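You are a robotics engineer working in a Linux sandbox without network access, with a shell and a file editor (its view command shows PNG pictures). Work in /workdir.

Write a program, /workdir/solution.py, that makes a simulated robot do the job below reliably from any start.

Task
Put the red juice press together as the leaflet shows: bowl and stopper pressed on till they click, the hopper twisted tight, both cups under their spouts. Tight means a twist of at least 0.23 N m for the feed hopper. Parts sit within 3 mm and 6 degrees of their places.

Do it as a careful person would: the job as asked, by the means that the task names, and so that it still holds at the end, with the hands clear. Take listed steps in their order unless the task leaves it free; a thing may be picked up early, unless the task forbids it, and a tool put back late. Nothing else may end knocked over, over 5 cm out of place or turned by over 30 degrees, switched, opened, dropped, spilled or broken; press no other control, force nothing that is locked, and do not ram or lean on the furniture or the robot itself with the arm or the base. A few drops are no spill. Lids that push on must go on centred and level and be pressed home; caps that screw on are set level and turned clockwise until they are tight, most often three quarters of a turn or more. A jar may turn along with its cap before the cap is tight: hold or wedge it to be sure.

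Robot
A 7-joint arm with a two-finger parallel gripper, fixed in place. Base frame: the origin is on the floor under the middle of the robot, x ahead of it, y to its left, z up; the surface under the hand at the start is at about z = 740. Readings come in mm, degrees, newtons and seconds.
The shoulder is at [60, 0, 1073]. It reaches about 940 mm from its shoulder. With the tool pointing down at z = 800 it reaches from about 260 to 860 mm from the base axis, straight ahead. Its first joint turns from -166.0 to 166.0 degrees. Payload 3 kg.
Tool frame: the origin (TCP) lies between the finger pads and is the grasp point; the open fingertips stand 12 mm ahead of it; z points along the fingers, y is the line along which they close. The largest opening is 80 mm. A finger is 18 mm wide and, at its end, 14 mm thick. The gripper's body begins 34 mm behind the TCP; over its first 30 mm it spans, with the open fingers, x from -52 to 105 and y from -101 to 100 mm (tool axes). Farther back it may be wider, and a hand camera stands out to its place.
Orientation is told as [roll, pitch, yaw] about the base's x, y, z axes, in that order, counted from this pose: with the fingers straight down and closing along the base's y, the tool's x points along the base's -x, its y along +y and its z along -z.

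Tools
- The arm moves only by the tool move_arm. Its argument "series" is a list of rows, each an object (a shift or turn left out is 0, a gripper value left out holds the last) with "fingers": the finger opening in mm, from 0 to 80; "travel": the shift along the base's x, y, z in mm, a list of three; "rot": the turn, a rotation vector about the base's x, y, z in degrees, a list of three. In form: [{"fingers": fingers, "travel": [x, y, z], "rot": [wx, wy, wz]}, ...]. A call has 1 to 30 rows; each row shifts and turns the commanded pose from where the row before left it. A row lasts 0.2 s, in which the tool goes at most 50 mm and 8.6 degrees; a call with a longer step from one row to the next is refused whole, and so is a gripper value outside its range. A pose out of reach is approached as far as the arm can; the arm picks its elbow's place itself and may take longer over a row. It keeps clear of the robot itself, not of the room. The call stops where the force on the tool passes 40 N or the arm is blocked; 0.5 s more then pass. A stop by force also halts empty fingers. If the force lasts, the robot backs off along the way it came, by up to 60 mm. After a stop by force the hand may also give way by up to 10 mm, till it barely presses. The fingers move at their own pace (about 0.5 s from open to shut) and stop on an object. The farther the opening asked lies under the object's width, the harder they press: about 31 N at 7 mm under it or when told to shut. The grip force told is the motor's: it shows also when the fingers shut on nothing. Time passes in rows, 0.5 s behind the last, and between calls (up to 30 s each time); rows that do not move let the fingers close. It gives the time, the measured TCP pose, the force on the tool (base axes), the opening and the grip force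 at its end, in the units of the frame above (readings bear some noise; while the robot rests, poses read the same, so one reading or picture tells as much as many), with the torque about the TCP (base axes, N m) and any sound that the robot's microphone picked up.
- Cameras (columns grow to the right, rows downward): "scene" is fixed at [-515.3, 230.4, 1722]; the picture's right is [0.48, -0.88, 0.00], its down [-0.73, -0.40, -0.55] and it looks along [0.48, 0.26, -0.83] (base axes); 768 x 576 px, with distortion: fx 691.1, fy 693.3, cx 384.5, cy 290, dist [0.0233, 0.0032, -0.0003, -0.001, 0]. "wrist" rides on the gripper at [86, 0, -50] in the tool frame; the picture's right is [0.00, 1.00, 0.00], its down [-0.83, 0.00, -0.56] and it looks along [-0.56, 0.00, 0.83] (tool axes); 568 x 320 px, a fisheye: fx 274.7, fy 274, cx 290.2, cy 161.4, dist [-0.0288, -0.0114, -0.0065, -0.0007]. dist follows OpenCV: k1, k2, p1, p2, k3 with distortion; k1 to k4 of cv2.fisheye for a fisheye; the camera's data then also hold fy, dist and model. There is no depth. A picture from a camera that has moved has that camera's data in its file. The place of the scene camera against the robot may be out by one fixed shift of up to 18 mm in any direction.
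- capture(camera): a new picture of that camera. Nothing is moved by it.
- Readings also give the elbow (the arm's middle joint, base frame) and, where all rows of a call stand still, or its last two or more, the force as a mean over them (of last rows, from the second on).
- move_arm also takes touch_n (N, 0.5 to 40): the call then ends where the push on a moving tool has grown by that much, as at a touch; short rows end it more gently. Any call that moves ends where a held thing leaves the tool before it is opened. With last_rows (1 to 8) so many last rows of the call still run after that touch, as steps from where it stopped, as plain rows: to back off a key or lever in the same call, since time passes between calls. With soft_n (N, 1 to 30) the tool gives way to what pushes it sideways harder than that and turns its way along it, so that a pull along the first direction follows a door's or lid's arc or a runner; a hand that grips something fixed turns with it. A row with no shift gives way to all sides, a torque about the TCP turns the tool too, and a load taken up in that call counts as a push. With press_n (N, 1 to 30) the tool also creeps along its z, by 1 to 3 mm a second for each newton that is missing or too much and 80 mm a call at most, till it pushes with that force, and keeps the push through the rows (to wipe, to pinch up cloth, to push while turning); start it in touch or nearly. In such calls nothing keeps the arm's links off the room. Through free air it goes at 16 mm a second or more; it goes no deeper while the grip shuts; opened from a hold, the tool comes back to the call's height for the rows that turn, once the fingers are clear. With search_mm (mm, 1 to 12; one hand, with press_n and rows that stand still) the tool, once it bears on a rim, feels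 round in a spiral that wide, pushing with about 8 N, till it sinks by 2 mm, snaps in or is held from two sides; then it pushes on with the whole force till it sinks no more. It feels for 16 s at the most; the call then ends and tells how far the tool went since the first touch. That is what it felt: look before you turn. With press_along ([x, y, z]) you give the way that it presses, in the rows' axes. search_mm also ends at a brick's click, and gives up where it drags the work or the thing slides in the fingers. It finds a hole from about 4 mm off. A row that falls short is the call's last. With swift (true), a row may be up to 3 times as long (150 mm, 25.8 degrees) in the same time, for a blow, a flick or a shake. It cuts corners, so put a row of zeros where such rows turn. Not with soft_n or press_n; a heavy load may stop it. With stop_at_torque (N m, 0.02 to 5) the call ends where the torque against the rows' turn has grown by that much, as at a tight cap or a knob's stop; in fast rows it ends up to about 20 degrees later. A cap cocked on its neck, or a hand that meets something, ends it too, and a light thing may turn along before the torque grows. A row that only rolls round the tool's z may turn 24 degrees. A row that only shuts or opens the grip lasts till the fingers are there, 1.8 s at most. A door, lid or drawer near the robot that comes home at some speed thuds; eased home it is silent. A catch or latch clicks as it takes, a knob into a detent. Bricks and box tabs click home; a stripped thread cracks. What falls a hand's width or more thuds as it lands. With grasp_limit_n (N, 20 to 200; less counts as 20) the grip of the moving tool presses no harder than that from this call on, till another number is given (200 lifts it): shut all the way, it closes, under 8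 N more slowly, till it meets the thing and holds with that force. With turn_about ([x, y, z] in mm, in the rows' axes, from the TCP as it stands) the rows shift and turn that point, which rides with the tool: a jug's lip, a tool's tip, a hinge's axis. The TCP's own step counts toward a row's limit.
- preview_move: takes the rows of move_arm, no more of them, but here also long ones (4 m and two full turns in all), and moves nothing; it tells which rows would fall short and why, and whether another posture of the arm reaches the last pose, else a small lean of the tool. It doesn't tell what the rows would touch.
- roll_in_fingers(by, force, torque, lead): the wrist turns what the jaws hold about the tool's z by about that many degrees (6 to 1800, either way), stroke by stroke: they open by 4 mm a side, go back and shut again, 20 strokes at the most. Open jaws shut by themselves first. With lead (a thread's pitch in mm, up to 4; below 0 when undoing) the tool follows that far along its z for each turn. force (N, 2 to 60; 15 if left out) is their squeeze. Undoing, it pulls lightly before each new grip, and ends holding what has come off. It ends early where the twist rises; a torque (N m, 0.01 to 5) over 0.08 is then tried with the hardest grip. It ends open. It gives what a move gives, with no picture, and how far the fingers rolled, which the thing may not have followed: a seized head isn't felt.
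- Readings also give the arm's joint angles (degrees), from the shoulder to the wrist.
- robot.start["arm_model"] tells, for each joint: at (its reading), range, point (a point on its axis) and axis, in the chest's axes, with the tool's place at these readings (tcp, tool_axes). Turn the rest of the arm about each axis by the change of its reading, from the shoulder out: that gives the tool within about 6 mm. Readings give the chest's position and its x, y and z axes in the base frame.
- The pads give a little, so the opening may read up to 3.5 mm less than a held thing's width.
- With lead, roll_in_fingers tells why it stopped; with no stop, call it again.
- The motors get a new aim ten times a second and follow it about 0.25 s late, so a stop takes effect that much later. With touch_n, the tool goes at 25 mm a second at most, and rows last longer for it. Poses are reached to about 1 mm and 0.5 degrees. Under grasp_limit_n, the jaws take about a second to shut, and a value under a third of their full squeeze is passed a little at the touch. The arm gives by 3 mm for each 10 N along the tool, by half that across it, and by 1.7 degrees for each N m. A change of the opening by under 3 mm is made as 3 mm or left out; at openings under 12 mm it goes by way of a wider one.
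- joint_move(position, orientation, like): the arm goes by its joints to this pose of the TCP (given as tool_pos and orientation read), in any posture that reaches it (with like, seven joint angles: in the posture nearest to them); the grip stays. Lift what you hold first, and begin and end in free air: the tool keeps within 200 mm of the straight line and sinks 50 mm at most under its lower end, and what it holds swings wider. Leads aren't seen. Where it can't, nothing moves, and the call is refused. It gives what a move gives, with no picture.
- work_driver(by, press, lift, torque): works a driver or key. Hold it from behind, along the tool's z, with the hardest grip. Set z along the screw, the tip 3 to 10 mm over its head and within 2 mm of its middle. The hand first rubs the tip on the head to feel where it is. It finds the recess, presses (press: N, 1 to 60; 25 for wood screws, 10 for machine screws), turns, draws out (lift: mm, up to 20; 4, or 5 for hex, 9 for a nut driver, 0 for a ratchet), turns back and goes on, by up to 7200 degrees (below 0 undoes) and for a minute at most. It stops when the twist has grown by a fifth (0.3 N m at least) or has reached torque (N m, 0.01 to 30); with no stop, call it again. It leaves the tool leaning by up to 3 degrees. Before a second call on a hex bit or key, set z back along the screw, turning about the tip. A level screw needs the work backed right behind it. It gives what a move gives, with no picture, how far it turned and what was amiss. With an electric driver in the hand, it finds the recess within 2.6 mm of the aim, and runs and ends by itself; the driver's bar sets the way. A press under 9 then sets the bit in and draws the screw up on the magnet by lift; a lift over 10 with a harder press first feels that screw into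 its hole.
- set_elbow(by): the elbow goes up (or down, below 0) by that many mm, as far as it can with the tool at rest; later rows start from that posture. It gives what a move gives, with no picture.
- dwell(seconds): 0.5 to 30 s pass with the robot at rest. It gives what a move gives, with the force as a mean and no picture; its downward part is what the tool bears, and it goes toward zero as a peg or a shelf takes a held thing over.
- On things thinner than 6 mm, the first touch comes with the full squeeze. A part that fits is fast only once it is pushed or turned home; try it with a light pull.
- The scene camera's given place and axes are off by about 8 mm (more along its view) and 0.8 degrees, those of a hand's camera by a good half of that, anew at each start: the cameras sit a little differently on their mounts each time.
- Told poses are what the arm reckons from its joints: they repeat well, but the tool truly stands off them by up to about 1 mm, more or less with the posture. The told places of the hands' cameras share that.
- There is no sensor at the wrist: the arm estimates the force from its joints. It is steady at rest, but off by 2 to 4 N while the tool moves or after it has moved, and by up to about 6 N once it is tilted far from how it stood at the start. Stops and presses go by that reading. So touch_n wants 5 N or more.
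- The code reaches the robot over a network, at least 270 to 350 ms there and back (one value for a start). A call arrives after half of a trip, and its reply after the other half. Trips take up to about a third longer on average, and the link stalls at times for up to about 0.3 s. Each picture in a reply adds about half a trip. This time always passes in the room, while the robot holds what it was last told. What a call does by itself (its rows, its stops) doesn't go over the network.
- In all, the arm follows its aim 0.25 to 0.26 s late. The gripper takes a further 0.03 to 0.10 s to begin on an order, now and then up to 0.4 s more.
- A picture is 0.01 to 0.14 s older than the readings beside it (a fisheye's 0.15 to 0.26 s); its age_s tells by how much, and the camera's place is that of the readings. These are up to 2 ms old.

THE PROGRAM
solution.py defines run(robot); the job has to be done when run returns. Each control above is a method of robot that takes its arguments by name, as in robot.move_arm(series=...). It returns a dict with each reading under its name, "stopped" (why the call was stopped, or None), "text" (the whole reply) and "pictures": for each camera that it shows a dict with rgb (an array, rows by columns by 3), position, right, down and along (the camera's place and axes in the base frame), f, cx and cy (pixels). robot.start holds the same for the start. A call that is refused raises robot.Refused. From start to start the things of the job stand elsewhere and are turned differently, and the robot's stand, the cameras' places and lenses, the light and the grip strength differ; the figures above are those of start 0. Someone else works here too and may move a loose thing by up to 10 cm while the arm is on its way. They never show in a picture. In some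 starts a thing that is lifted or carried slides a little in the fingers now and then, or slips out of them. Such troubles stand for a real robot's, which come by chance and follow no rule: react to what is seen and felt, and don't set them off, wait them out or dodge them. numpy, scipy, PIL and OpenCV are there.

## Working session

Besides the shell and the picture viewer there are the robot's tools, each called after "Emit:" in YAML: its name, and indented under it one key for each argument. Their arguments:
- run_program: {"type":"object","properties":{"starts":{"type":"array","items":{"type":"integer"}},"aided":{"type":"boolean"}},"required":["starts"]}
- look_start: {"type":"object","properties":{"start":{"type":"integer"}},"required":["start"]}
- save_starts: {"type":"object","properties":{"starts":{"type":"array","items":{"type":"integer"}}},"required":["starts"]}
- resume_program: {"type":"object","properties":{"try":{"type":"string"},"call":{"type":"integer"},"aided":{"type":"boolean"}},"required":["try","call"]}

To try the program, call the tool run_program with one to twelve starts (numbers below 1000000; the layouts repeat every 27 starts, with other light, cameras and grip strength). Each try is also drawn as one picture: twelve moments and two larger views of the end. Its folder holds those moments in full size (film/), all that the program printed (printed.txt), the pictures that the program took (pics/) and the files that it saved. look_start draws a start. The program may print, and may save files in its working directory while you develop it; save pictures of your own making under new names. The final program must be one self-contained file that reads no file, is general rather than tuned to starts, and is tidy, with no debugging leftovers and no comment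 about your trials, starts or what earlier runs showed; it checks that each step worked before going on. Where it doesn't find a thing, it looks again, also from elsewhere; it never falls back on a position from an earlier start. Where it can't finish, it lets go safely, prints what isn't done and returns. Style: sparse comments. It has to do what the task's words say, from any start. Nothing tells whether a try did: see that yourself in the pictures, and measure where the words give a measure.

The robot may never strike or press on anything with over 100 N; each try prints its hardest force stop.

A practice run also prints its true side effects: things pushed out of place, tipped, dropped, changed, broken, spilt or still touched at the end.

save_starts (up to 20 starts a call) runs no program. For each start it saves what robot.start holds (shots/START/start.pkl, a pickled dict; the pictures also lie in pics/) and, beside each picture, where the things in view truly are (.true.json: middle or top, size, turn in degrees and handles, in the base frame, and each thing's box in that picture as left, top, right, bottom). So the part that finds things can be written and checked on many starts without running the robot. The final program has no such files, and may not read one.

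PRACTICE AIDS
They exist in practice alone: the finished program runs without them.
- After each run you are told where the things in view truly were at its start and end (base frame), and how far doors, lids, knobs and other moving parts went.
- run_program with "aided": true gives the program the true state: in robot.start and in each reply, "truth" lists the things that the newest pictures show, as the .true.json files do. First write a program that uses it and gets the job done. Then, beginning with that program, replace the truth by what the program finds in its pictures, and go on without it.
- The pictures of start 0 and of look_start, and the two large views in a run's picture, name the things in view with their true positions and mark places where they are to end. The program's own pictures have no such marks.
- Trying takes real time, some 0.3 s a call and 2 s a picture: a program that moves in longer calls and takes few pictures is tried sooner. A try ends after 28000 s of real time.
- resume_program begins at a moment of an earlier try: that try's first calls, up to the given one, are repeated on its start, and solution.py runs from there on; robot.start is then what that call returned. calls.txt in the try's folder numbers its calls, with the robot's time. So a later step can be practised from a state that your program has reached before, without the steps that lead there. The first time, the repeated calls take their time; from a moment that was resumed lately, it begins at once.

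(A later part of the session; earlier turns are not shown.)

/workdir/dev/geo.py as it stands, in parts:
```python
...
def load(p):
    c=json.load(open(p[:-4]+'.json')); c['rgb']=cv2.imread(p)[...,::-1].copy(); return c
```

```bash
cd /workdir; cat src/3_models.py src/4_vision.py
```

```text
# Colours are log red/green, log blue/green and log brightness.
RED, GREEN, LIME, BROWN = (0.8, -0.09, -0.8), (-0.42, -0.6, -0.7), (-0.32, -0.3, -0.33), (0.22, -0.14, -0.95)
WHITE, PALE, GREY, BLACK, SMOKE = (0, 0, 0), (0.01, -0.02, -0.35), (-0.01, 0.02, -0.75), (-0.02, 0.04, -1.3), (-0.12, 0.03, -0.5)
GREEN_RING, GREY_RING, SOCKET = (-68, -82), (68, -82), polar(79, -130)[:2]
CUP = lathe((0, 0), (25.7, 0), (28.5, 72), (25.4, 72), (23, 3), (0, 3))

MOTOR = Shape([lathe((0, 8), (67, 8), (63, 70), (55.5, 98), (0, 98)),
               lathe((0, 98), (11, 98), (11, 100), (5.5, 100), (5.5, 128), (0, 128)),
               ring(27, 31.8, 14, 19, GREEN_RING), ring(27, 31.8, 14, 19, GREY_RING)],
              [((0, -27, 5), (111.6, 99.6, 3), (0, 0, 0))],
              [(RED, bands((65, 40), (59.5, 84))), (GREEN, bands((29.4, 19), at=GREEN_RING)),
               (GREY, bands((29.4, 19), at=GREY_RING))])
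LEAFLET = Shape(boxes=[((0, -14, 133), (210, 1, 151), (-28, 0, 0))], step=8,
                paint=[(WHITE, np.array([(x, 0.53 * z - 87, z) for x in (-204, 204) for z in range(15, 260, 20)], float))])
JUICE_CUP = Shape([CUP], paint=[(LIME, bands((26.5, 18), (27.7, 52)))], clear=True)
PULP_CUP = Shape([CUP], paint=[(GREY, bands((26.5, 18), (27.7, 52), (24.7, 52), (12, 0)))])
BOWL = Shape([lathe((11.5, 0), (55.5, 0), (55.5, 82), (52.3, 82), (52.3, 4), (11.5, 4)), ring(6, 9, 16, 25, SOCKET)],
             [spoke(73, -130, 9.5, (19, 10, 6.5)), spoke(73, -50, 10, (19, 11, 6))],
             [(SMOKE, bands((55.5, 45))),
              (GREEN, np.vstack([bands((7.5, 25), at=SOCKET), [polar(r, -130, z) for r in (62, 67, 89) for z in (3, 16)]]))],
             clear=True)
CAGE = Shape([ring(46.3, 51, 57.5, 68), ring(46.3, 51, 0, 6)], paint=[(WHITE, bands((48.6, 68), (48.6, 6), (48.6, 0), (51, 63)))])
STRAINER = Shape([lathe((12.5, 0), (32.5, 0), (43, 64), (45.2, 64), (45.2, 74), (39, 74), (39, 64), (30, 7), (12.5, 7))],
                 paint=[(BROWN, bands((42, 74), (45.2, 69), (22, 7), (22, 0))), (PALE, bands((35.8, 20), (39.9, 45)))])
AUGER = Shape([lathe((0, 0), (22, 0), (27.5, 15), (27.5, 30), (20, 45), (12, 56), (6.8, 56), (6.8, 72), (0, 72))],
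              paint=[(BROWN, bands((27.5, 22), (23.5, 38), (16, 50.5), (14, 0)))])
HOPPER = Shape([lathe((60, 0), (60, 14), (24.2, 14), (24.2, 66), (28.5, 74), (25, 74), (20, 66), (20, 9), (56, 9), (56, 0))],
               paint=[(BLACK, bands((50, 14), (35, 14), (24.2, 40), (20, 50), (40, 9)))])
PUSHER = Shape([lathe((0, 0), (19.3, 0), (19.3, 57.5), (29.3, 57.5), (29.3, 61), (13.6, 61), (13.6, 80), (0, 80))],
               paint=[(WHITE, bands((22, 61), (7, 80))), (PALE, bands((19.3, 15), (19.3, 40)))])
STOPPER = Shape([lathe((0, 0), (5.7, 0), (5.7, 7), (9.3, 7), (9.3, 22), (0, 22))],
                paint=[((0.85, -0.09, -0.5), bands((3, 22), (9.3, 14)))], step=1.0)


# ---------------------------------------------------------------- vision

class View:
    """A wrist picture. The mount holds the camera's true offset, as a shift and a turn in its own axes."""

    def __init__(self, picture, mount, opening=80.0):
        self.lens, self.mount, self.maps = picture, mount, {}
        u, _, v = np.linalg.svd(np.array([picture['right'], picture['down'], picture['along']], float))
        self.told_axes, self.told_place = u @ v, np.array(picture['position'], float)
        smooth = cv2.GaussianBlur(picture['rgb'].astype(np.float32), (0, 0), 0.7)
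        self.gx, self.gy = (cv2.Scharr(np.log(smooth + 25), -1, *order) / 32 for order in ((1, 0), (0, 1)))
        red, green, blue = cv2.split(np.log(smooth + 12))
        light = (red + green + blue) / 3
        self.colour = cv2.merge([red - green - 0.13, blue - green + 0.16, light - np.percentile(light[40:240, 60:500], 85)])
        height, width = light.shape
        self.free = np.zeros((height, width), np.uint8)
        cv2.circle(self.free, (width // 2, height // 2), int(0.48 * width), 1, -1)
        self.free[[0, 1, -2, -1]] = 0
        for side in (-1, 1):
            for low, high in FINGER:
                corners = box_skin(low, high, 50) * [1, side, 1] + [0, side * opening / 2, 0]
                self.block(self.pixel((corners - CAMERA_PLACE - mount[:3] @ CAMERA_AXES) @ CAMERA_AXES.T @ turn(mount[3:])), self.free)

    @property
    def place(self):
        return self.told_place + self.mount[:3] @ self.told_axes

    @property
    def axes(self):
        return turn(self.mount[3:]).T @ self.told_axes

    def pixel(self, q):
        lens, k = self.lens, self.lens['dist']
        r = np.hypot(q[..., 0], q[..., 1]) + 1e-9
        t = np.minimum(np.arctan2(r, q[..., 2]), 1.4)
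        scale = t * np.polyval([k[3], k[2], k[1], k[0], 1], t * t) / r
        return q[..., :2] * scale[..., None] * [lens['f'], lens['fy']] + [lens['cx'], lens['cy']]

    def project(self, points):
        return self.pixel((points - self.place) @ self.axes.T)

    def slopes(self, points):
        """Camera coordinates, pixels, and how the pixels change with the camera coordinates."""
        q = (points - self.place) @ self.axes.T
        uv = self.pixel(q)
        return q, uv, np.stack([self.pixel(q + 0.1 * e) - uv for e in np.eye(3)], -1) * 10

    @staticmethod
    def block(uv, mask):
        hull = cv2.convexHull(np.int32(np.round(uv)))
        cv2.fillConvexPoly(mask, hull, 0)
        cv2.polylines(mask, [hull], True, 0, 3)

    @staticmethod
    def sample(image, uv):
        uv = uv.astype(np.float32).reshape(-1, uv.shape[-2], 2)
        return cv2.remap(image, uv[..., 0], uv[..., 1], cv2.INTER_LINEAR)

    def edge_maps(self, slack):
        """Edge strength over its surroundings for eight directions, spread by slack pixels."""
        if slack not in self.maps:
            layers = []
            for angle in np.arange(8) * np.pi / 8:
                across, along = (np.sqrt(((self.gx * np.cos(a) + self.gy * np.sin(a)) ** 2).mean(2)) for a in (angle, angle + np.pi / 2))
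                strength = np.float32(np.maximum(across - along, 0) ** 2)
                strength = cv2.dilate(strength / (strength + 0.018 ** 2), np.ones((2 * slack - 1,) * 2))
                layers.append(cv2.GaussianBlur(strength, (0, 0), 0.6 * slack) - 0.7 * cv2.blur(strength, (27, 27)))
            self.maps[slack] = np.float32(layers) * self.free
        return self.maps[slack]


def likeness(seen, colours):
    tolerance = 0.06 + 0.3 * np.hypot(colours[:, 0], colours[:, 1])
    miss = (seen - colours) / np.c_[tolerance, tolerance, np.full(len(colours), 0.4)]
    return np.exp(-0.5 * (miss ** 2).sum(-1))


def scan(shape, T, shifts, views, slack):
    """How well the shape matches, in edges and colour, at the pose T moved by each of the shifts."""
    sums = np.zeros((4, len(shifts)))
    for view in views:
        middle = view.project(carry(T, shape.middle))
        if np.hypot(*(middle - [view.lens['cx'], view.lens['cy']])) > 300:
            continue
        points, tangents, spots, colours = shape.template(carry(inverse(T), view.place))
        q, uv, D = view.slopes(carry(T, np.vstack([points, spots])))
        moved = np.rint(uv + np.einsum('nij,sj->sni', D, shifts @ view.axes.T, optimize=True)).astype(int)
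        column, row = np.clip(moved[..., 0], 0, view.free.shape[1] - 1), np.clip(moved[..., 1], 0, view.free.shape[0] - 1)
        n, free = len(points), view.free[row, column]
        along = np.einsum('nij,nj->ni', D[:n], tangents @ T[:3, :3].T @ view.axes.T)
        layer = np.rint(heading(along) / 22.5 + 4).astype(int) % 8
        weight = (300 / np.linalg.norm(q, axis=1).mean()) ** 2
        sums[0] += weight * view.edge_maps(slack)[layer, row[:, :n], column[:, :n]].mean(1)
        sums[1] += weight * free[:, :n].mean(1)
        if len(spots):
            sums[2] += weight * (likeness(view.colour[row[:, n:], column[:, n:]], colours) * free[:, n:]).mean(1)
            sums[3] += weight * free[:, n:].mean(1)
    return np.maximum(sums[0], 0) / (sums[1] + 0.15) * (0.1 + sums[2] / (sums[3] + 0.15))


def grid(reach, step):
    ticks = np.arange(-int(reach / step), int(reach / step) + 1) * step
    return np.stack(np.meshgrid(ticks, ticks, [0.0]), -1).reshape(-1, 3)


def edge_profiles(view, shape, T, about, frame, reach):
    """Edge candidates across each outline point, and how the point moves with the pose and the mount."""
    points, tangents = shape.outline(carry(inverse(T), view.place))
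    points = carry(T, points)
    q, uv, D = view.slopes(points)
    normal = unit(np.einsum('nij,nj->ni', D, tangents @ T[:3, :3].T @ view.axes.T)[:, ::-1] * [1, -1])
    seen = view.sample(view.free, uv)[0] > 0
    if seen.sum() < 8:
        return None
    points, q, uv, D, normal = (a[seen] for a in (points, q, uv, D, normal))
    g = np.einsum('ni,nij->nj', normal, D)
    G = g @ view.axes
    J = np.c_[G @ frame, np.radians(np.cross(points - about, G)) @ frame, -g, np.radians(np.cross(g, q))]
    offsets = np.arange(-reach - 0.5, reach + 0.6, 0.5)
    line = uv[:, None] + normal[:, None] * offsets[:, None]
    gx, gy, nx, ny = view.sample(view.gx, line), view.sample(view.gy, line), normal[:, :1, None], normal[:, 1:, None]
    across, along = np.sqrt(((gx * nx + gy * ny) ** 2).mean(-1)), np.sqrt(((gx * ny - gy * nx) ** 2).mean(-1))
    a, b, c = across[:, :-2], across[:, 1:-1], across[:, 2:]
    strength = np.where((b >= a) & (b > c), np.maximum(b - along[:, 1:-1], 0), 0) ** 2
    where = offsets[1:-1] + np.clip(0.25 * (a - c) / (a - 2 * b + c - 1e-9), -0.25, 0.25)
    strength = strength / (strength + 0.018 ** 2)
    best = np.argsort(-strength, axis=1)[:, :reach + 1]
    return J, np.take_along_axis(where, best, 1), np.take_along_axis(strength, best, 1)


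def fit(shape, T, views, spread, reaches=(8, 3), about=None, frame=np.eye(3)):
    """Moves the shape onto the edges in the views; returns its pose and the share of its outline that is matched.

    The spread says how far it may shift and turn in the frame's axes; six more numbers free the camera mount.
    """
    spread, random, total, quality = np.array(spread, float) + 1e-4, np.random.default_rng(1), np.zeros(len(spread)), 0.0
    about = carry(T, shape.middle) if about is None else about
    for reach in reaches:
        found = [p for p in (edge_profiles(view, shape, T, about, frame, reach) for view in views) if p]
        if not found:
            return T, 0.0
        J, where, strength = (np.vstack(part) for part in zip(*found))
        J, x = J[:, :len(spread)], np.zeros(len(spread))
        if reach > 3:
            some, offsets = slice(None, None, len(J) // 500 + 1), np.arange(-reach - 1, reach + 1.1, 0.5)
            sigma = np.minimum(spread, 0.6 * reach / (np.sqrt((J ** 2).mean(0)) + 1e-6))
            samples = random.normal(size=(1200, len(x))) * sigma
            for width in np.geomspace(reach / 4 + 0.5, 0.8, 6):
                table = (strength[some, None] * np.exp(-0.5 * ((where[some, None] - offsets[:, None]) / width) ** 2)).max(2)
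                cell = np.clip(np.rint((samples @ J[some].T - offsets[0]) * 2), 0, len(offsets) - 1).astype(int)
                score = table[np.arange(len(table)), cell].mean(1) - 0.002 * (((total + samples) / spread) ** 2).sum(1)
                elite = samples[np.argsort(-score)[:30]]
                x = elite[0]
                samples = elite[random.integers(12, size=1200)] + random.normal(size=(1200, 30)) @ (elite - elite.mean(0)) / 8
                samples[0] = x
        for width in (1.2, 1.2, 1, 1, 1, 0.9, 0.9, 0.8, 0.8, 0.8):
            weights = strength * np.exp(-0.5 * ((where - (J @ x)[:, None]) / width) ** 2)
            best = np.arange(len(J)), weights.argmax(1)
            w, prior = weights[best], 4 / spread ** 2
            x = np.linalg.solve(J.T @ (J * w[:, None]) + np.diag(prior), J.T @ (w * where[best]) - prior * total)
        spin, quality = turn(frame @ x[3:6]), w.mean()
        T = pose(about + frame @ x[:3] + spin @ (T[:3, 3] - about), spin @ T[:3, :3])
        about, total = about + frame @ x[:3], total + x
        if len(x) > 6:
            views[0].mount += x[6:]
    return T, quality
```

```bash
cd /workdir; cat src/5_arm.py dev/lib.py dev/collect1.py dev/t3.py
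```

```text
# ---------------------------------------------------------------- the arm

class Kinematics:
    def __init__(self, start):
        model, chest = start['arm_model'], np.array(start['chest axes']).T
        self.zero, self.range = np.array(model['at']), np.array(model['range'])
        self.points = np.array(model['point']) @ chest.T + start['chest position']
        self.axes = unit(np.array(model['axis']) @ chest.T)
        self.tcp = chest @ model['tcp'] + start['chest position']
        self.tool = chest @ np.array(model['tool_axes']).T
        self.shoulder = self.points[0]

    def forward(self, joints):
        R, t, points, axes = np.tile(np.eye(3), (len(joints), 1, 1)), np.zeros((len(joints), 3)), [], []
        for point, axis, angle in zip(self.points, self.axes, (joints - self.zero).T):
            points.append(R @ point + t)
            axes.append(R @ axis)
            R = R @ turn(angle[:, None] * axis)
            t = points[-1] - R @ point
        return R @ self.tcp + t, R @ self.tool, np.stack(points, 1), np.stack(axes, 1)

    def solve(self, poses):
        """Elbow-up postures for the poses, and how many degrees each has to spare (below 0: out of reach)."""
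        place, axes = poses[:, :3, 3], poses[:, :3, :3]
        joints = np.tile([0.0, 25, 0, 105, 0, 50, 0], (len(poses), 1))
        joints[:, 0] = heading(place - self.shoulder)
        joints[:, 6] = wrap(joints[:, 0] - yaw_and_swing(axes)[0], -45)
        for step in range(24):
            tcp, tool, points, hinges = self.forward(joints)
            error = np.c_[(place - tcp) / 300, np.radians(turn_of(axes @ tool.transpose(0, 2, 1)))]
            J = np.concatenate([np.cross(hinges, tcp[:, None] - points) / 300, hinges], 2).transpose(0, 2, 1)
            pull = -np.radians(joints) * [0, 0, 0.5, 0, 0.15, 0, 0] * (step < 18)
            wanted = error[..., None] - J @ pull[..., None]
            move = pull + (J.transpose(0, 2, 1) @ np.linalg.solve(J @ J.transpose(0, 2, 1) + 2e-4 * np.eye(6), wanted))[..., 0]
            joints = joints + np.degrees(move * np.minimum(1, 0.4 / (np.abs(move).max(1, keepdims=True) + 1e-9)))
            joints[:, 3] = np.maximum(joints[:, 3], 30)
        low, high = self.range.T.copy()
        low[3:6], high[4] = (38, -100, 6), 100
        spare = np.minimum(joints - low, high - joints).min(1) - 4
        return joints, np.where(np.linalg.norm(error, axis=1) < 0.005, spare, -90)


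class Arm:
    def __init__(self, robot):
        self.robot, self.kinematics = robot, Kinematics(robot.start)
        self.reply, self.sounds, self.held_width = robot.start, [], None
        self.aim = self.tool

    @property
    def tool(self):
        axes = Rotation.from_euler('xyz', self.reply['orientation'], degrees=True).as_matrix()
        return pose(self.reply['tool_pos'], axes @ FINGERS_DOWN)

    @property
    def force(self):
        return np.array(self.reply['ft_force'])

    def bearing(self, place):
        return heading(place - self.kinematics.shoulder)

    def distance(self, place):
        return np.linalg.norm((place - self.kinematics.shoulder)[..., :2], axis=-1)

    def note(self, reply):
        self.reply = reply
        self.sounds.append(str(reply.get('heard') or ''))
        if reply['stopped'] or any(key.startswith('out of reach') for key in reply):
            self.aim = self.tool
        if self.held_width is not None and abs(reply['opening'] - self.held_width) > 3.5:
            self.held_width = None
            raise Trouble('it slipped out of the fingers')
        return reply['stopped']

    def rows_to(self, poses, speed):
        rows, last = [], self.aim
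        for T in poses:
            shift, spin = T[:3, 3] - last[:3, 3], turn_of(T[:3, :3] @ last[:3, :3].T)
            count = int(max(np.linalg.norm(shift) / speed, np.linalg.norm(spin) / 8.5)) + 1
            rows += [{'travel': (shift / count).tolist(), 'rot': (spin / count).tolist()}] * count
            last = T
        return rows

    def move(self, *poses, speed=40, **options):
        """Goes straight from pose to pose; tells why it stopped, if it did."""
        rows = self.rows_to(poses, speed)
        if 'fingers' in options:
            rows[0] = dict(rows[0], fingers=float(options.pop('fingers')))
        self.aim = poses[-1]
        for first in range(0, len(rows), 30):
            if self.note(self.robot.move_arm(series=rows[first:first + 30], **options)):
                break
        return self.reply['stopped']

    def fingers(self, opening):
        self.note(self.robot.move_arm(series=[{'fingers': float(opening)}]))

    def can_follow(self, poses):
        rows = self.rows_to(poses, 400)
        try:
            return 'would fall short' not in self.robot.preview_move(series=self.merged(rows))
        except self.robot.Refused:
            return False

    @staticmethod
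    def merged(rows):
        """Joins equal rows into long ones."""
        groups = []
        for row in rows:
            if groups and groups[-1][0] is row:
                groups[-1][1] += 1
            else:
                groups.append([row, 1])
        return [{key: [v * count for v in row[key]] for key in row} for row, count in groups]

    def arc(self, start, goal):
        """Poses on a curve round the shoulder, turning the way that the last joint allows."""
        ends, shoulder = [], self.kinematics.shoulder
        joint7 = self.reply['joint angles'][6]
        for T, middle in ((start, -joint7), (goal, 45)):
            yaw, tip = yaw_and_swing(T[:3, :3])
            bearing = self.bearing(T[:3, 3])
            ends.append(np.r_[self.distance(T[:3, 3]), bearing, T[2, 3], wrap(yaw - bearing, middle), tip])
        count = int(max(abs(ends[1][1] - ends[0][1]) / 15, abs(ends[1][3] - ends[0][3]) / 40)) + 1
        return [pose(polar(*v[:3]) + shoulder * [1, 1, 0], turn(v[4:]) @ tool_axes(v[1] + v[3]))
                for v in np.linspace(*ends, count + 1)[1:]]

    def change_posture(self, T, like=None):
        angles = Rotation.from_matrix(T[:3, :3] @ FINGERS_DOWN).as_euler('xyz', degrees=True)
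        options = {} if like is None else {'like': like.tolist()}
        try:
            reply = self.robot.joint_move(position=T[:3, 3].tolist(), orientation=angles.tolist(), **options)
        except self.robot.Refused:
            return False
        self.aim = T
        return not self.note(reply)

    def is_at(self, T, within=4.0):
        return (np.linalg.norm(self.tool[:3, 3] - T[:3, 3]) < within
                and np.linalg.norm(turn_of(self.tool[:3, :3] @ T[:3, :3].T)) < within)
import glob,pickle,sys,time,os
_src=''.join(open(f).read() for f in sorted(glob.glob('/workdir/src/*.py')))
exec(compile(_src,'solution','exec'))
np.set_printoptions(suppress=True,precision=2,linewidth=200)
NAMES={'juicer motor':MOTOR,'juice cup':JUICE_CUP,'pulp cup':PULP_CUP,'juicing bowl':BOWL,'wiper cage':CAGE,'strainer basket':STRAINER,'auger':AUGER,'feed hopper':HOPPER,'pusher':PUSHER,'spout stopper':STOPPER,'juicer leaflet':LEAFLET}
def tpose(t):
    R=rz(t['yaw']); c=np.array(t['centre']); off={'juicer motor':[0,27,0],'juicing bowl':[0,11,0]}.get(t['name'],[0,0,0])
    c=c+R@off; c[2]=t['foot_top_z'][0]; return pose(c,R)
def loadlog(f,mount=None):
    log,st=pickle.load(open(f,'rb')); mount=np.zeros(6) if mount is None else mount; truth={}
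    for l in log: truth.update({t['name']:t for t in l[2]})
    return [(l[0],View(l[1],mount,l[4])) for l in log if l[1]['model']=='fisheye'],truth,mount,st
def draw(v,items,k=2,gain=1.3):
    im=np.clip(v.lens['rgb'][...,::-1]*gain*(0.6+0.4*v.free[...,None]),0,255).astype(np.uint8); im=cv2.resize(im,None,fx=k,fy=k,interpolation=cv2.INTER_CUBIC)
    for sh,T,*col in items:
        p,_=sh.outline(carry(inverse(T),v.place))
        for u in v.project(carry(T,p)): cv2.circle(im,tuple(int(a) for a in np.round(((u+.5)*k-.5)*8)),6,col[0] if col else (255,0,255),-1,cv2.LINE_AA,3)
    return np.ascontiguousarray(im[::-1,::-1])
def sheet(ims,cols,out='/workdir/dev/a.png'):
    ims=list(ims)
    while len(ims)%cols: ims.append(ims[0]*0)
    cv2.imwrite(out,np.vstack([np.hstack(ims[i:i+cols]) for i in range(0,len(ims),cols)]))

import pickle
def onz(c,uv,z):
    K=np.array([[c['f'],0,c['cx']],[0,c['fy'],c['cy']],[0,0,1.]])
    n=cv2.undistortPoints(np.array(uv,float).reshape(-1,1,2),K,np.array(c['dist'])).reshape(-1,2)
    v=np.c_[n,np.ones(len(n))]@np.array([c['right'],c['down'],c['along']]); o=np.array(c['position']); return (o+v*((z-o[2])/v[:,2])[:,None])[0]
def run(robot):
    np.set_printoptions(suppress=True,precision=1)
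    a=Arm(robot); log=[]
    def cap(cam,tag):
        r=robot.capture(camera=cam); log.append((tag,r['pictures'][cam],r['truth'],a.tool,a.reply['opening']))
    c=robot.start['pictures']['scene']; im=cv2.GaussianBlur(c['rgb'].astype(np.float32),(0,0),1.5)+8
    red=((im[...,0]/im[...,1]>2.3)&(im[...,0]>45)).astype(np.uint8)
    n,_,st,ce=cv2.connectedComponentsWithStats(red); k=1+st[1:,4].argmax(); m=onz(c,ce[k],795)
    print([(m-t['centre']).round() for t in robot.start['truth'] if 'motor' in t['name']])
    log.append(('scene0',c,robot.start['truth'],a.tool,80))
    def view(t,dist,rho,lean):
        R=tool_axes(a.bearing(t)+rho,lean); return pose(t-dist*R@[-.56,0,.83]-R@[86,0,-50],R)
    def go(T,tag):
        q,sp=a.kinematics.solve(T[None]); way=a.arc(a.aim,T); ok=sp[0]>0 and a.can_follow(way)
        if ok: a.move(*way)
        if not ok or not a.is_at(T): print(tag,'skipped',sp.round())
        if ok: cap('wrist',tag)
    az=a.bearing(m); r=a.distance(m); tang=polar(1,az+90); rad=polar(1,az)
    for s in (-1,1):
        t=m+s*300*tang-40*rad; t[2]=780
        for rho,lean in ((0,-8),(-60*s,-10),(60*s,-6)):
            go(view(t,380,rho,lean),f'side{s}')
    for rho,lean,d in ((-90,0,250),(-30,-18,240),(30,12,270),(90,-5,230),(150,-15,250),(190,-5,260)):
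        go(view(m,d,rho,lean),'motor')
    cap('scene','scene1')
    pickle.dump((log,{k:v for k,v in robot.start.items() if k!='pictures'}),open('log.pkl','wb'))
exec(open('/workdir/dev/lib.py').read())
M=pickle.load(open('dev/mounts.pkl','rb'))
for f in sorted(glob.glob('runs/01[56]*/log.pkl')):
    V,truth,mount,st=loadlog(f,M[f][0]); av=[v for t,v in V]; Tm=M[f][1]; t0=time.time()
    rad=unit((Tm[:3,3]-[60,0,0])*[1,1,0]); tang=np.cross(UP,rad)
    tiles=[Tm[:3,3]+rad*a+tang*b+[0,0,6] for a in np.arange(-360,250,120) for b in np.arange(-540,550,120)]
    G=grid(60,5); o=[]
    for n,sh in NAMES.items():
        if sh in(MOTOR,LEAFLET): continue
        Tt=tpose(truth[n]); S=[];P=[]
        for c in tiles:
            S.append(np.max([scan(sh,pose(c,rz(y)),G,av,2) for y in (np.arange(0,360,20) if sh is BOWL else [0])],0)); P.append(c+G)
        S=np.concatenate(S);P=np.vstack(P); d=np.linalg.norm((P-Tt[:3,3])[:,:2],axis=1)
        o.append(f"{n[:3]}{n[-1]} {S[d<20].max():.2f}/{S[d>35].max():.2f}"+(f"t{truth[n]['tilt']}" if truth[n]['tilt']>1 else ''))
    print(f[14:16],' '.join(o),round(time.time()-t0))
```

```bash
cd /workdir; cat dev/mv.py dev/t1.py dev/survey2.py dev/logsheet.py; python dev/survey2.py | head -80
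```

```text
import numpy as np
from scipy.spatial.transform import Rotation as Rot
R0=np.diag([-1.,1,-1])
def ori(r): return Rot.from_euler('xyz',r['orientation'],degrees=True).as_matrix()@R0
def down(yaw,lean=0): return Rot.from_euler('z',yaw,degrees=True).as_matrix()@Rot.from_euler('y',-lean,degrees=True).as_matrix()@R0
class Arm:
    def __init__(s,robot):
        s.r=robot; s.last=robot.start; s.p=np.array(s.last['tool_pos']); s.R=ori(s.last)
    def go(s,p,R=None,step=45,fingers=None,**kw):
        R=s.R if R is None else R
        d=np.array(p,float)-s.p; w=Rot.from_matrix(R@s.R.T).as_rotvec(degrees=True)
        n=int(max(1,np.ceil(np.linalg.norm(d)/step),np.ceil(np.linalg.norm(w)/8.4)))
        row={'travel':list(d/n),'rot':list(w/n)}
        if fingers is not None: row['fingers']=fingers
        while n>0:
            k=min(n,30); n-=k
            s.last=s.r.move_arm(series=[row]*k,**kw)
            if s.last['stopped']: break
        s.p=np.array(s.last['tool_pos']); s.R=ori(s.last)
        print('go',np.round(p,1),'->',s.p,s.last['orientation'],s.last['stopped'],s.last['joint angles'])
        return s.last
    def look(s,target,dist,yaw,lean):
        R=down(yaw,lean); al=R@np.array([-.56,0,.83])
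        s.go(np.array(target)-al*dist-R@np.array([86,0,-50.]),R)
        return s.r.capture(camera='wrist')

class Kin:
    def __init__(s,start):
        m=start['arm_model']; s.at=np.array(m['at']); s.lim=np.array(m['range'])
        c=np.array(start['chest position']); A=np.array(start['chest axes']).T
        s.pt=np.array(m['point'])@A.T+c; s.ax=np.array(m['axis'])@A.T; s.ax/=np.linalg.norm(s.ax,axis=1)[:,None]
        s.tcp=A@np.array(m['tcp'])+c; s.T=A@np.array(m['tool_axes']).T
    def fk(s,q):
        Rs=Rot.from_rotvec(s.ax*np.radians(q-s.at)[:,None]).as_matrix()
        R=np.eye(3); t=np.zeros(3); P=[];X=[]
        for i in range(7):
            P.append(R@s.pt[i]+t); X.append(R@s.ax[i])
            t=t+R@(s.pt[i]-Rs[i]@s.pt[i]); R=R@Rs[i]
        return R@s.tcp+t,R@s.T,np.array(P),np.array(X)
    def ik(s,p,R,q=None):
        az=np.degrees(np.arctan2(p[1],p[0]-60)); yaw=np.degrees(np.arctan2(R[0,1]*-1,R[1,1]))
        j7=(az-yaw+45+180)%360-180-45
        q=np.array([az,20,0,110,0,50,j7]) if q is None else np.array(q,float)
        for it in range(60):
            t,M,P,X=s.fk(q)
            e=np.r_[(p-t)/300,Rot.from_matrix(R@M.T).as_rotvec()]
            J=np.vstack([np.cross(X,t-P).T/300,X.T])
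            Ji=J.T@np.linalg.inv(J@J.T+1e-4*np.eye(6))
            g=np.zeros(7); g[2]=-np.radians(q[2])*0.5; g[4]=-np.radians(q[4])*0.1
            d=Ji@e+(np.eye(7)-Ji@J)@g*(it<45)
            d*=min(1,0.3/(np.abs(d).max()+1e-9))
            q=np.clip(q+np.degrees(d),s.lim[:,0]+2,s.lim[:,1]-2)
        return q,np.linalg.norm(e)*300
def euler(R): return list(Rot.from_matrix(R@R0.T).as_euler('xyz',degrees=True))
def jm(a,kin,p,R):
    q,e=kin.ik(np.array(p,float),R)
    try: a.last=a.r.joint_move(position=list(map(float,p)),orientation=euler(R),like=list(q))
    except a.r.Refused as x: print('refused',x); return
    a.p=np.array(a.last['tool_pos']); a.R=ori(a.last)
    print('jm',np.round(p,1),q.round(),round(e,1),'->',a.p,a.last['orientation'],a.last['stopped'],a.last['joint angles'],a.last['time'])

STD={'stopped','text','time','tool_pos','orientation','ft_force','torque','opening','grasp_force','joint angles','elbow',"joints allow a turn about the tool's z of",'chest position','chest axes','truth','pictures','mean force'}
class Arm2:
    def __init__(s,robot):
        s.r=robot; s.last=robot.start; s.p=np.array(s.last['tool_pos']); s.R=ori(s.last); s.n=0
    def note(s,tag,r,rebase=False):
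        s.last=r; s.n+=1
        if r['stopped'] or rebase or np.linalg.norm(s.p-r['tool_pos'])>4: s.p=np.array(r['tool_pos']); s.R=ori(r)
        print(s.n,tag,'->',r['tool_pos'],r['orientation'],'F',r['ft_force'],r['torque'],r['opening'],r['grasp_force'],'|',(r['stopped'] or '')[:60],{k:v for k,v in r.items() if k not in STD and not k.startswith('stopped')})
        return r
    def go(s,p,R=None,step=45,fingers=None,**kw):
        R=s.R if R is None else R; p=np.array(p,float)
        d=p-s.p; w=Rot.from_matrix(R@s.R.T).as_rotvec(degrees=True)
        n=int(max(1,np.ceil(np.linalg.norm(d)/step),np.ceil(np.linalg.norm(w)/8.4)))
        row={'travel':list(d/n),'rot':list(w/n)}
        if fingers is not None: row['fingers']=fingers
        s.p,s.R=p,R
        return s.note(f'go {p.round(1)} {kw}',s.r.move_arm(series=[row]*n,**kw))
    def z(s,z,**kw): return s.go([s.p[0],s.p[1],z],**kw)
    def grip(s,f,**kw): return s.note(f'grip {f}',s.r.move_arm(series=[{'fingers':f}],**kw))
    def rows(s,rows,**kw): return s.note(f'rows {rows[0]} x{len(rows)} {kw}',s.r.move_arm(series=rows,**kw),True)
    def jm(s,kin,p,R):
        q,e=kin.ik(np.array(p,float),R)
        try: r=s.r.joint_move(position=list(map(float,p)),orientation=euler(R),like=list(q))
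        except s.r.Refused as x: print('refused',x); return s.go(p,R)
        s.p,s.R=np.array(p,float),R
        return s.note(f'jm {np.round(p,1)} {q.round()} {r["joint angles"]}',r)
    def cap(s,cam,*names):
        r=s.r.capture(camera=cam); s.n+=1
        for t in r.get('truth',[]):
            if any(n in t['name'] for n in names): print('     ',t)
        return r
exec(open('/workdir/dev/lib.py').read())
out={}
for f in sorted(glob.glob('runs/01[56]*/log.pkl')):
    V,truth,mount,st=loadlog(f); mv=[v for t,v in V if t=='motor']; av=[v for t,v in V]; Tt=tpose(truth['juicer motor'])
    t0=time.time()
    c=Tt[:3,3]+[40,-50,0]; best=(0,)
    for step,reach,slack,yaws in ((8,110,4,np.arange(0,360,10)),):
        G=grid(reach,step)
        for y in yaws:
            s=scan(MOTOR,pose(c,rz(y)),G,mv,slack); k=s.argmax()
            if s[k]>best[0]: best=(s[k],pose(c+G[k],rz(y)))
    T=best[1]; e0=np.r_[T[:2,3]-Tt[:2,3],wrap(heading(T[:3,0])-heading(Tt[:3,0]))]; t1=time.time()
    T,q0=fit(MOTOR,T,mv,[10,10,2,0,0,6],(16,))
    T,q=fit(MOTOR,T,av,[5,5,1.5,0,0,3,4,4,5,.6,.6,.6],(12,8,5,3,3))
    print(f[5:16],round(best[0],2),e0,'->',T[:3,3]-Tt[:3,3],round(wrap(heading(T[:3,0])-heading(Tt[:3,0])),1),round(q0,2),round(q,2),mount,round(t1-t0,1),round(time.time()-t1,1))
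    out[f]=(mount.copy(),T)
pickle.dump(out,open('dev/mounts.pkl','wb'))
sheet([draw(v,[(MOTOR,T),(LEAFLET,tpose(truth['juicer leaflet']))],k=1.6) for v in av[3:9]],2)
import json,pickle,numpy as np
short={'juicer motor':'mot','juice cup':'jc','pulp cup':'pc','wiper cage':'cg','strainer basket':'st','auger':'au','pusher':'pu','juicing bowl':'bw','feed hopper':'hp','spout stopper':'sp','white draining board':'WB'}
for s in range(27):
    d=pickle.load(open(f'shots/{s}/start.pkl','rb'))
    t=json.load(open(f'shots/{s}/pics/000_scene.true.json'))['things']
    cam=(d['pictures'] if 'pictures' in d else d)['scene']['position']
    o=[]
    for x in t:
        if x['name'] not in short: continue
        c=x['centre']; n=short[x['name']]
        o.append(f"{n} {np.degrees(np.arctan2(c[1],c[0]-60)):.0f}/{np.hypot(c[0]-60,c[1]):.0f}"+(f" y{x['yaw']:.0f}" if n in('mot','WB','bw') else '')+(f" t{x['tilt']}" if x['tilt']>1 else ''))
    print(s,'cam',np.round(cam).astype(int).tolist(),'|'.join(o))
import sys,pickle,cv2,numpy as np
log,_=pickle.load(open(sys.argv[1]+'/log.pkl','rb'))
ims=[l[1]['rgb'][::-1,::-1,::-1] for l in log if l[1]['model']=='fisheye']
while len(ims)%3: ims.append(ims[0]*0)
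cv2.imwrite('dev/a.png',np.vstack([np.hstack(ims[i:i+3]) for i in range(0,len(ims),3)]))
0 cam [-515, 230, 1722] mot 89/488 y0|jc 123/377|pc 38/520|cg 130/495|st 49/604|au 58/468|pu 68/558|bw 125/709 y87|hp 57/736 t8|sp 108/561|WB 55/546 y-2
1 cam [-391, 514, 2010] mot 50/607 y135|jc 87/490|pc 25/423|cg 91/610|st 10/514|au 30/544|pu 32/656|bw 79/743 y61|hp 15/725 t7|sp 63/665
2 cam [-694, 720, 1627] mot 56/769 y-139|jc 80/623|pc 36/540|cg 88/820 t8|st 14/676 t9|au 43/747|pu 36/787|bw 72/850 y-44|hp 24/798|sp 76/757|WB 29/704 y-52
3 cam [267, -235, 1590] mot 59/675 y-42|jc 89/579|pc 25/408 t20|cg 95/775|st 17/596|au 36/572|pu 40/654|bw 78/812 y63|hp 31/717|sp 87/746
4 cam [723, 371, 1565] mot -40/621 y-135|jc -13/524|pc -76/460|cg 0/668|st -76/572|au -64/578|pu -56/684|bw -16/766 y73|hp -68/799 t7|sp -13/644|WB -67/602 y-138
5 cam [269, 1055, 1876] mot 19/569 y-87|jc 50/621|pc -3/317 t16|cg 52/742|st -23/508|au -6/501|pu -3/598|bw 35/727 y108|hp -20/635|sp 45/657|WB -14/533 y-82
6 cam [388, -198, 1678] mot 56/595 y-45|jc 86/556|pc 28/455|cg 94/721|st 21/629|au 38/528|pu 35/639|bw 80/808 y103|hp 22/808 t5|sp 74/552
7 cam [-766, 174, 1459] mot 93/556 y-7|jc 133/479|pc 49/478|cg 136/609|st 46/639 t9|au 54/549|pu 71/604|bw 123/747 y19|hp 57/753|sp 118/515|WB 62/599 y-1
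8 cam [-426, 620, 1519] mot 54/683 y50|jc 88/583 t16|pc 41/431 t11|cg 91/764|st 20/649|au 36/613|pu 36/711|bw 73/816 y-156|hp 27/788|sp 76/628
9 cam [-408, 720, 1531] mot 63/659 y-40|jc 93/596|pc 52/461|cg 93/757|st 21/514|au 46/562|pu 45/658|bw 82/852 y-66|hp 33/783 t6|sp 79/706|WB 36/588 y-53
10 cam [-308, 929, 1530] mot 59/628 y-42|jc 90/579|pc 43/388 t16|cg 89/839|st 16/544|au 38/552|pu 40/683|bw 76/790 y72|hp 23/766 t5|sp 75/593|WB 30/579 y-50
11 cam [-524, 632, 1525] mot 72/613 y40|jc 101/678|pc 49/346 t20|cg 99/835|st 25/511|au 49/460|pu 52/635|bw 89/850 y-55|hp 33/641|sp 96/735|WB 41/528 y-46
12 cam [-25, 923, 1630] mot 49/730 y-43|jc 73/567|pc 26/596|cg 80/729|st 14/660|au 35/649|pu 36/761|bw 71/854 y-6|hp 26/853|sp 89/788|WB 26/701 y-46
13 cam [-332, 553, 1564] mot 54/667 y-48|jc 78/564|pc 35/457|cg 87/757|st 23/569|au 35/602|pu 35/705|bw 72/838 y-126|hp 23/806 t6|sp 66/764|WB 28/639 y-45
14 cam [-398, 468, 1415] mot 51/641 y-138|jc 71/536|pc 31/482|cg 83/658|st 19/594|au 35/601|pu 34/713|bw 77/829 y-56|hp 20/793|sp 69/725|WB 25/653 y-42
15 cam [-448, 863, 1449] mot 65/608 y-46|jc 97/654|pc 44/662|cg 99/788|st 15/498 t9|au 29/475|pu 43/587|bw 81/782 y17|hp 25/612|sp 92/612|WB 36/519 y-45
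16 cam [251, 154, 1905] mot 52/561 y-46|jc 81/433 t14|pc 21/370 t14|cg 89/617|st 10/569|au 31/507|pu 29/642|bw 79/768 y-151|hp 18/764 t6|sp 67/669|WB 21/576 y-45
17 cam [696, 351, 1618] mot -42/557 y136|jc -20/484|pc -67/407 t14|cg -1/667 t8|st -82/657|au -67/518|pu -60/678|bw -15/784 y-122|hp -70/804|sp -32/715 t180
18 cam [-577, 1004, 1690] mot 56/609 y24|jc 90/626|pc 19/504 t18|cg 90/784|st 24/683|au 33/658|pu 35/748|bw 74/802 y147|hp 25/834|sp 83/743|WB 25/675 y-44
19 cam [-329, 676, 1608] mot 56/648 y-37|jc 89/563|pc 37/395 t19|cg 94/738 t8|st 18/589|au 37/575|pu 37/703|bw 74/720 y137|hp 23/720|sp 80/652|WB 28/596 y-46
20 cam [-623, 708, 1819] mot 56/611 y-40|jc 93/591|pc 35/367|cg 98/704 t8|st 9/529|au 36/477|pu 40/644|bw 78/728 y61|hp 17/683|sp 81/619|WB 25/544 y-43
21 cam [-331, 711, 1487] mot 56/675 y136|jc 91/543 t14|pc 25/433|cg 82/629|st 17/570|au 38/491|pu 36/626|bw 78/765 y-45|hp 21/746|sp 71/665|WB 28/591 y-42
22 cam [-233, 678, 1685] mot 61/596 y-130|jc 92/598|pc 39/464|cg 91/726|st 17/551|au 40/550|pu 40/633|bw 80/825 y-158|hp 26/754 t6|sp 97/810|WB 32/576 y-49
23 cam [-354, 608, 1534] mot 50/634 y54|jc 76/452 t17|pc 21/495|cg 84/753|st 12/611|au 33/511|pu 24/579|bw 68/728 y-142|hp 17/782 t6|sp 66/604|WB 23/610 y-43
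24 cam [-281, 575, 1712] mot 59/656 y-46|jc 82/577|pc 23/548|cg 89/745|st 27/647|au 37/601|pu 43/717|bw 79/871 y-66|hp 31/788|sp 71/743
25 cam [-711, 794, 1590] mot 51/649 y145|jc 92/599|pc 32/433 t17|cg 80/825|st 17/620|au 6/657 t10|pu 32/687|bw 70/745 y151|hp 20/800 t6|sp 75/574
26 cam [-444, 751, 1391] mot 55/562 y37|jc 85/570|pc 30/433|cg 94/710|st 19/609|au 31/542|pu 35/672|bw 71/749 y34|hp 25/753|sp 88/796
```

View /workdir/start0/pics/000_scene.png

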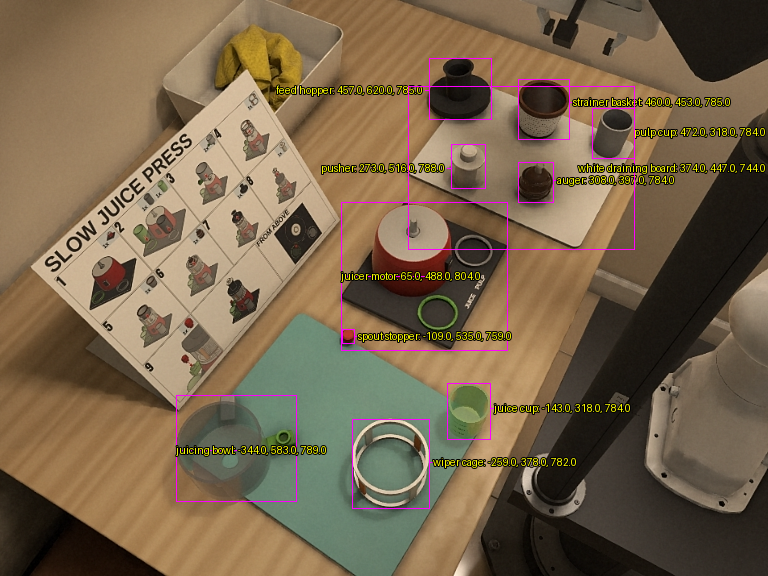

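```bash
cd /workdir; python - <<'E'
import json,numpy as np,collections
own={'juicer motor','juice cup','pulp cup','wiper cage','strainer basket','auger','pusher','juicing bowl','feed hopper','spout stopper'}
c=collections.Counter()
for s in range(40):
    for cam in ('scene','wrist'):
        t=json.load(open(f'shots/{s}/pics/000_{cam}.true.json'))['things']
        for x in t:
            if x['name'] not in own: c[x['name']]+=1
print(c)
print(json.load(open('shots/17/pics/000_scene.true.json'))['things'][-1])
E
grep -rh -i "left the\|slip\|leaves" runs/*/printed.txt runs/*/calls.txt | cut -c1-400 | head; ls runs/008_start0; grep -n "thud" runs/008_start0/printed.txt | cut -c1-500
```

```text
Counter({'white draining board': 48, 'teal draining board': 10})
{'name': 'spout stopper', 'centre': [668.0, -377.0, 751.0], 'size': [19.0, 19.0, 22.0], 'yaw': -163.0, 'tilt': 180, 'foot_top_z': [740.0, 762.0], 'box': [262, 313, 274, 325]}
25 go [133.6 433.9 930. ] {} -> [132.2, 433.5, 930.0] [0.0, 0.5, 130.3] F [0.8, 1.6, 0.1] [-0.05, 0.02, 0.01] 49.6 0.0 | stopped in row 11: the held thing left the tool; the commanded pose is now the measured one {'heard': 'thud', 'stopped in row 11': 'the held thing left the tool; the commanded pose is now the measured one'}
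calls.txt
film
film.png
pics
printed.txt
solution.py
30:25 go [133.6 433.9 930. ] {} -> [132.2, 433.5, 930.0] [0.0, 0.5, 130.3] F [0.8, 1.6, 0.1] [-0.05, 0.02, 0.01] 49.6 0.0 | stopped in row 11: the held thing left the tool; the commanded pose is now the measured one {'heard': 'thud', 'stopped in row 11': 'the held thing left the tool; the commanded pose is now the measured one'}
```

```bash
cd /workdir; python - <<'E'
import cv2,numpy as np
ims=[]
for s in (2,12,17,18,24,25,3,8,11):
    im=cv2.imread(f'shots/{s}/pics/000_scene.png'); im=cv2.resize(im,None,fx=.8,fy=.8,interpolation=cv2.INTER_AREA); cv2.putText(im,str(s),(10,30),0,1,(0,255,255),2); ims.append(im)
cv2.imwrite('dev/a.png',np.vstack([np.hstack(ims[i:i+3]) for i in (0,3,6)]))
E
```

```text
(no output)
```

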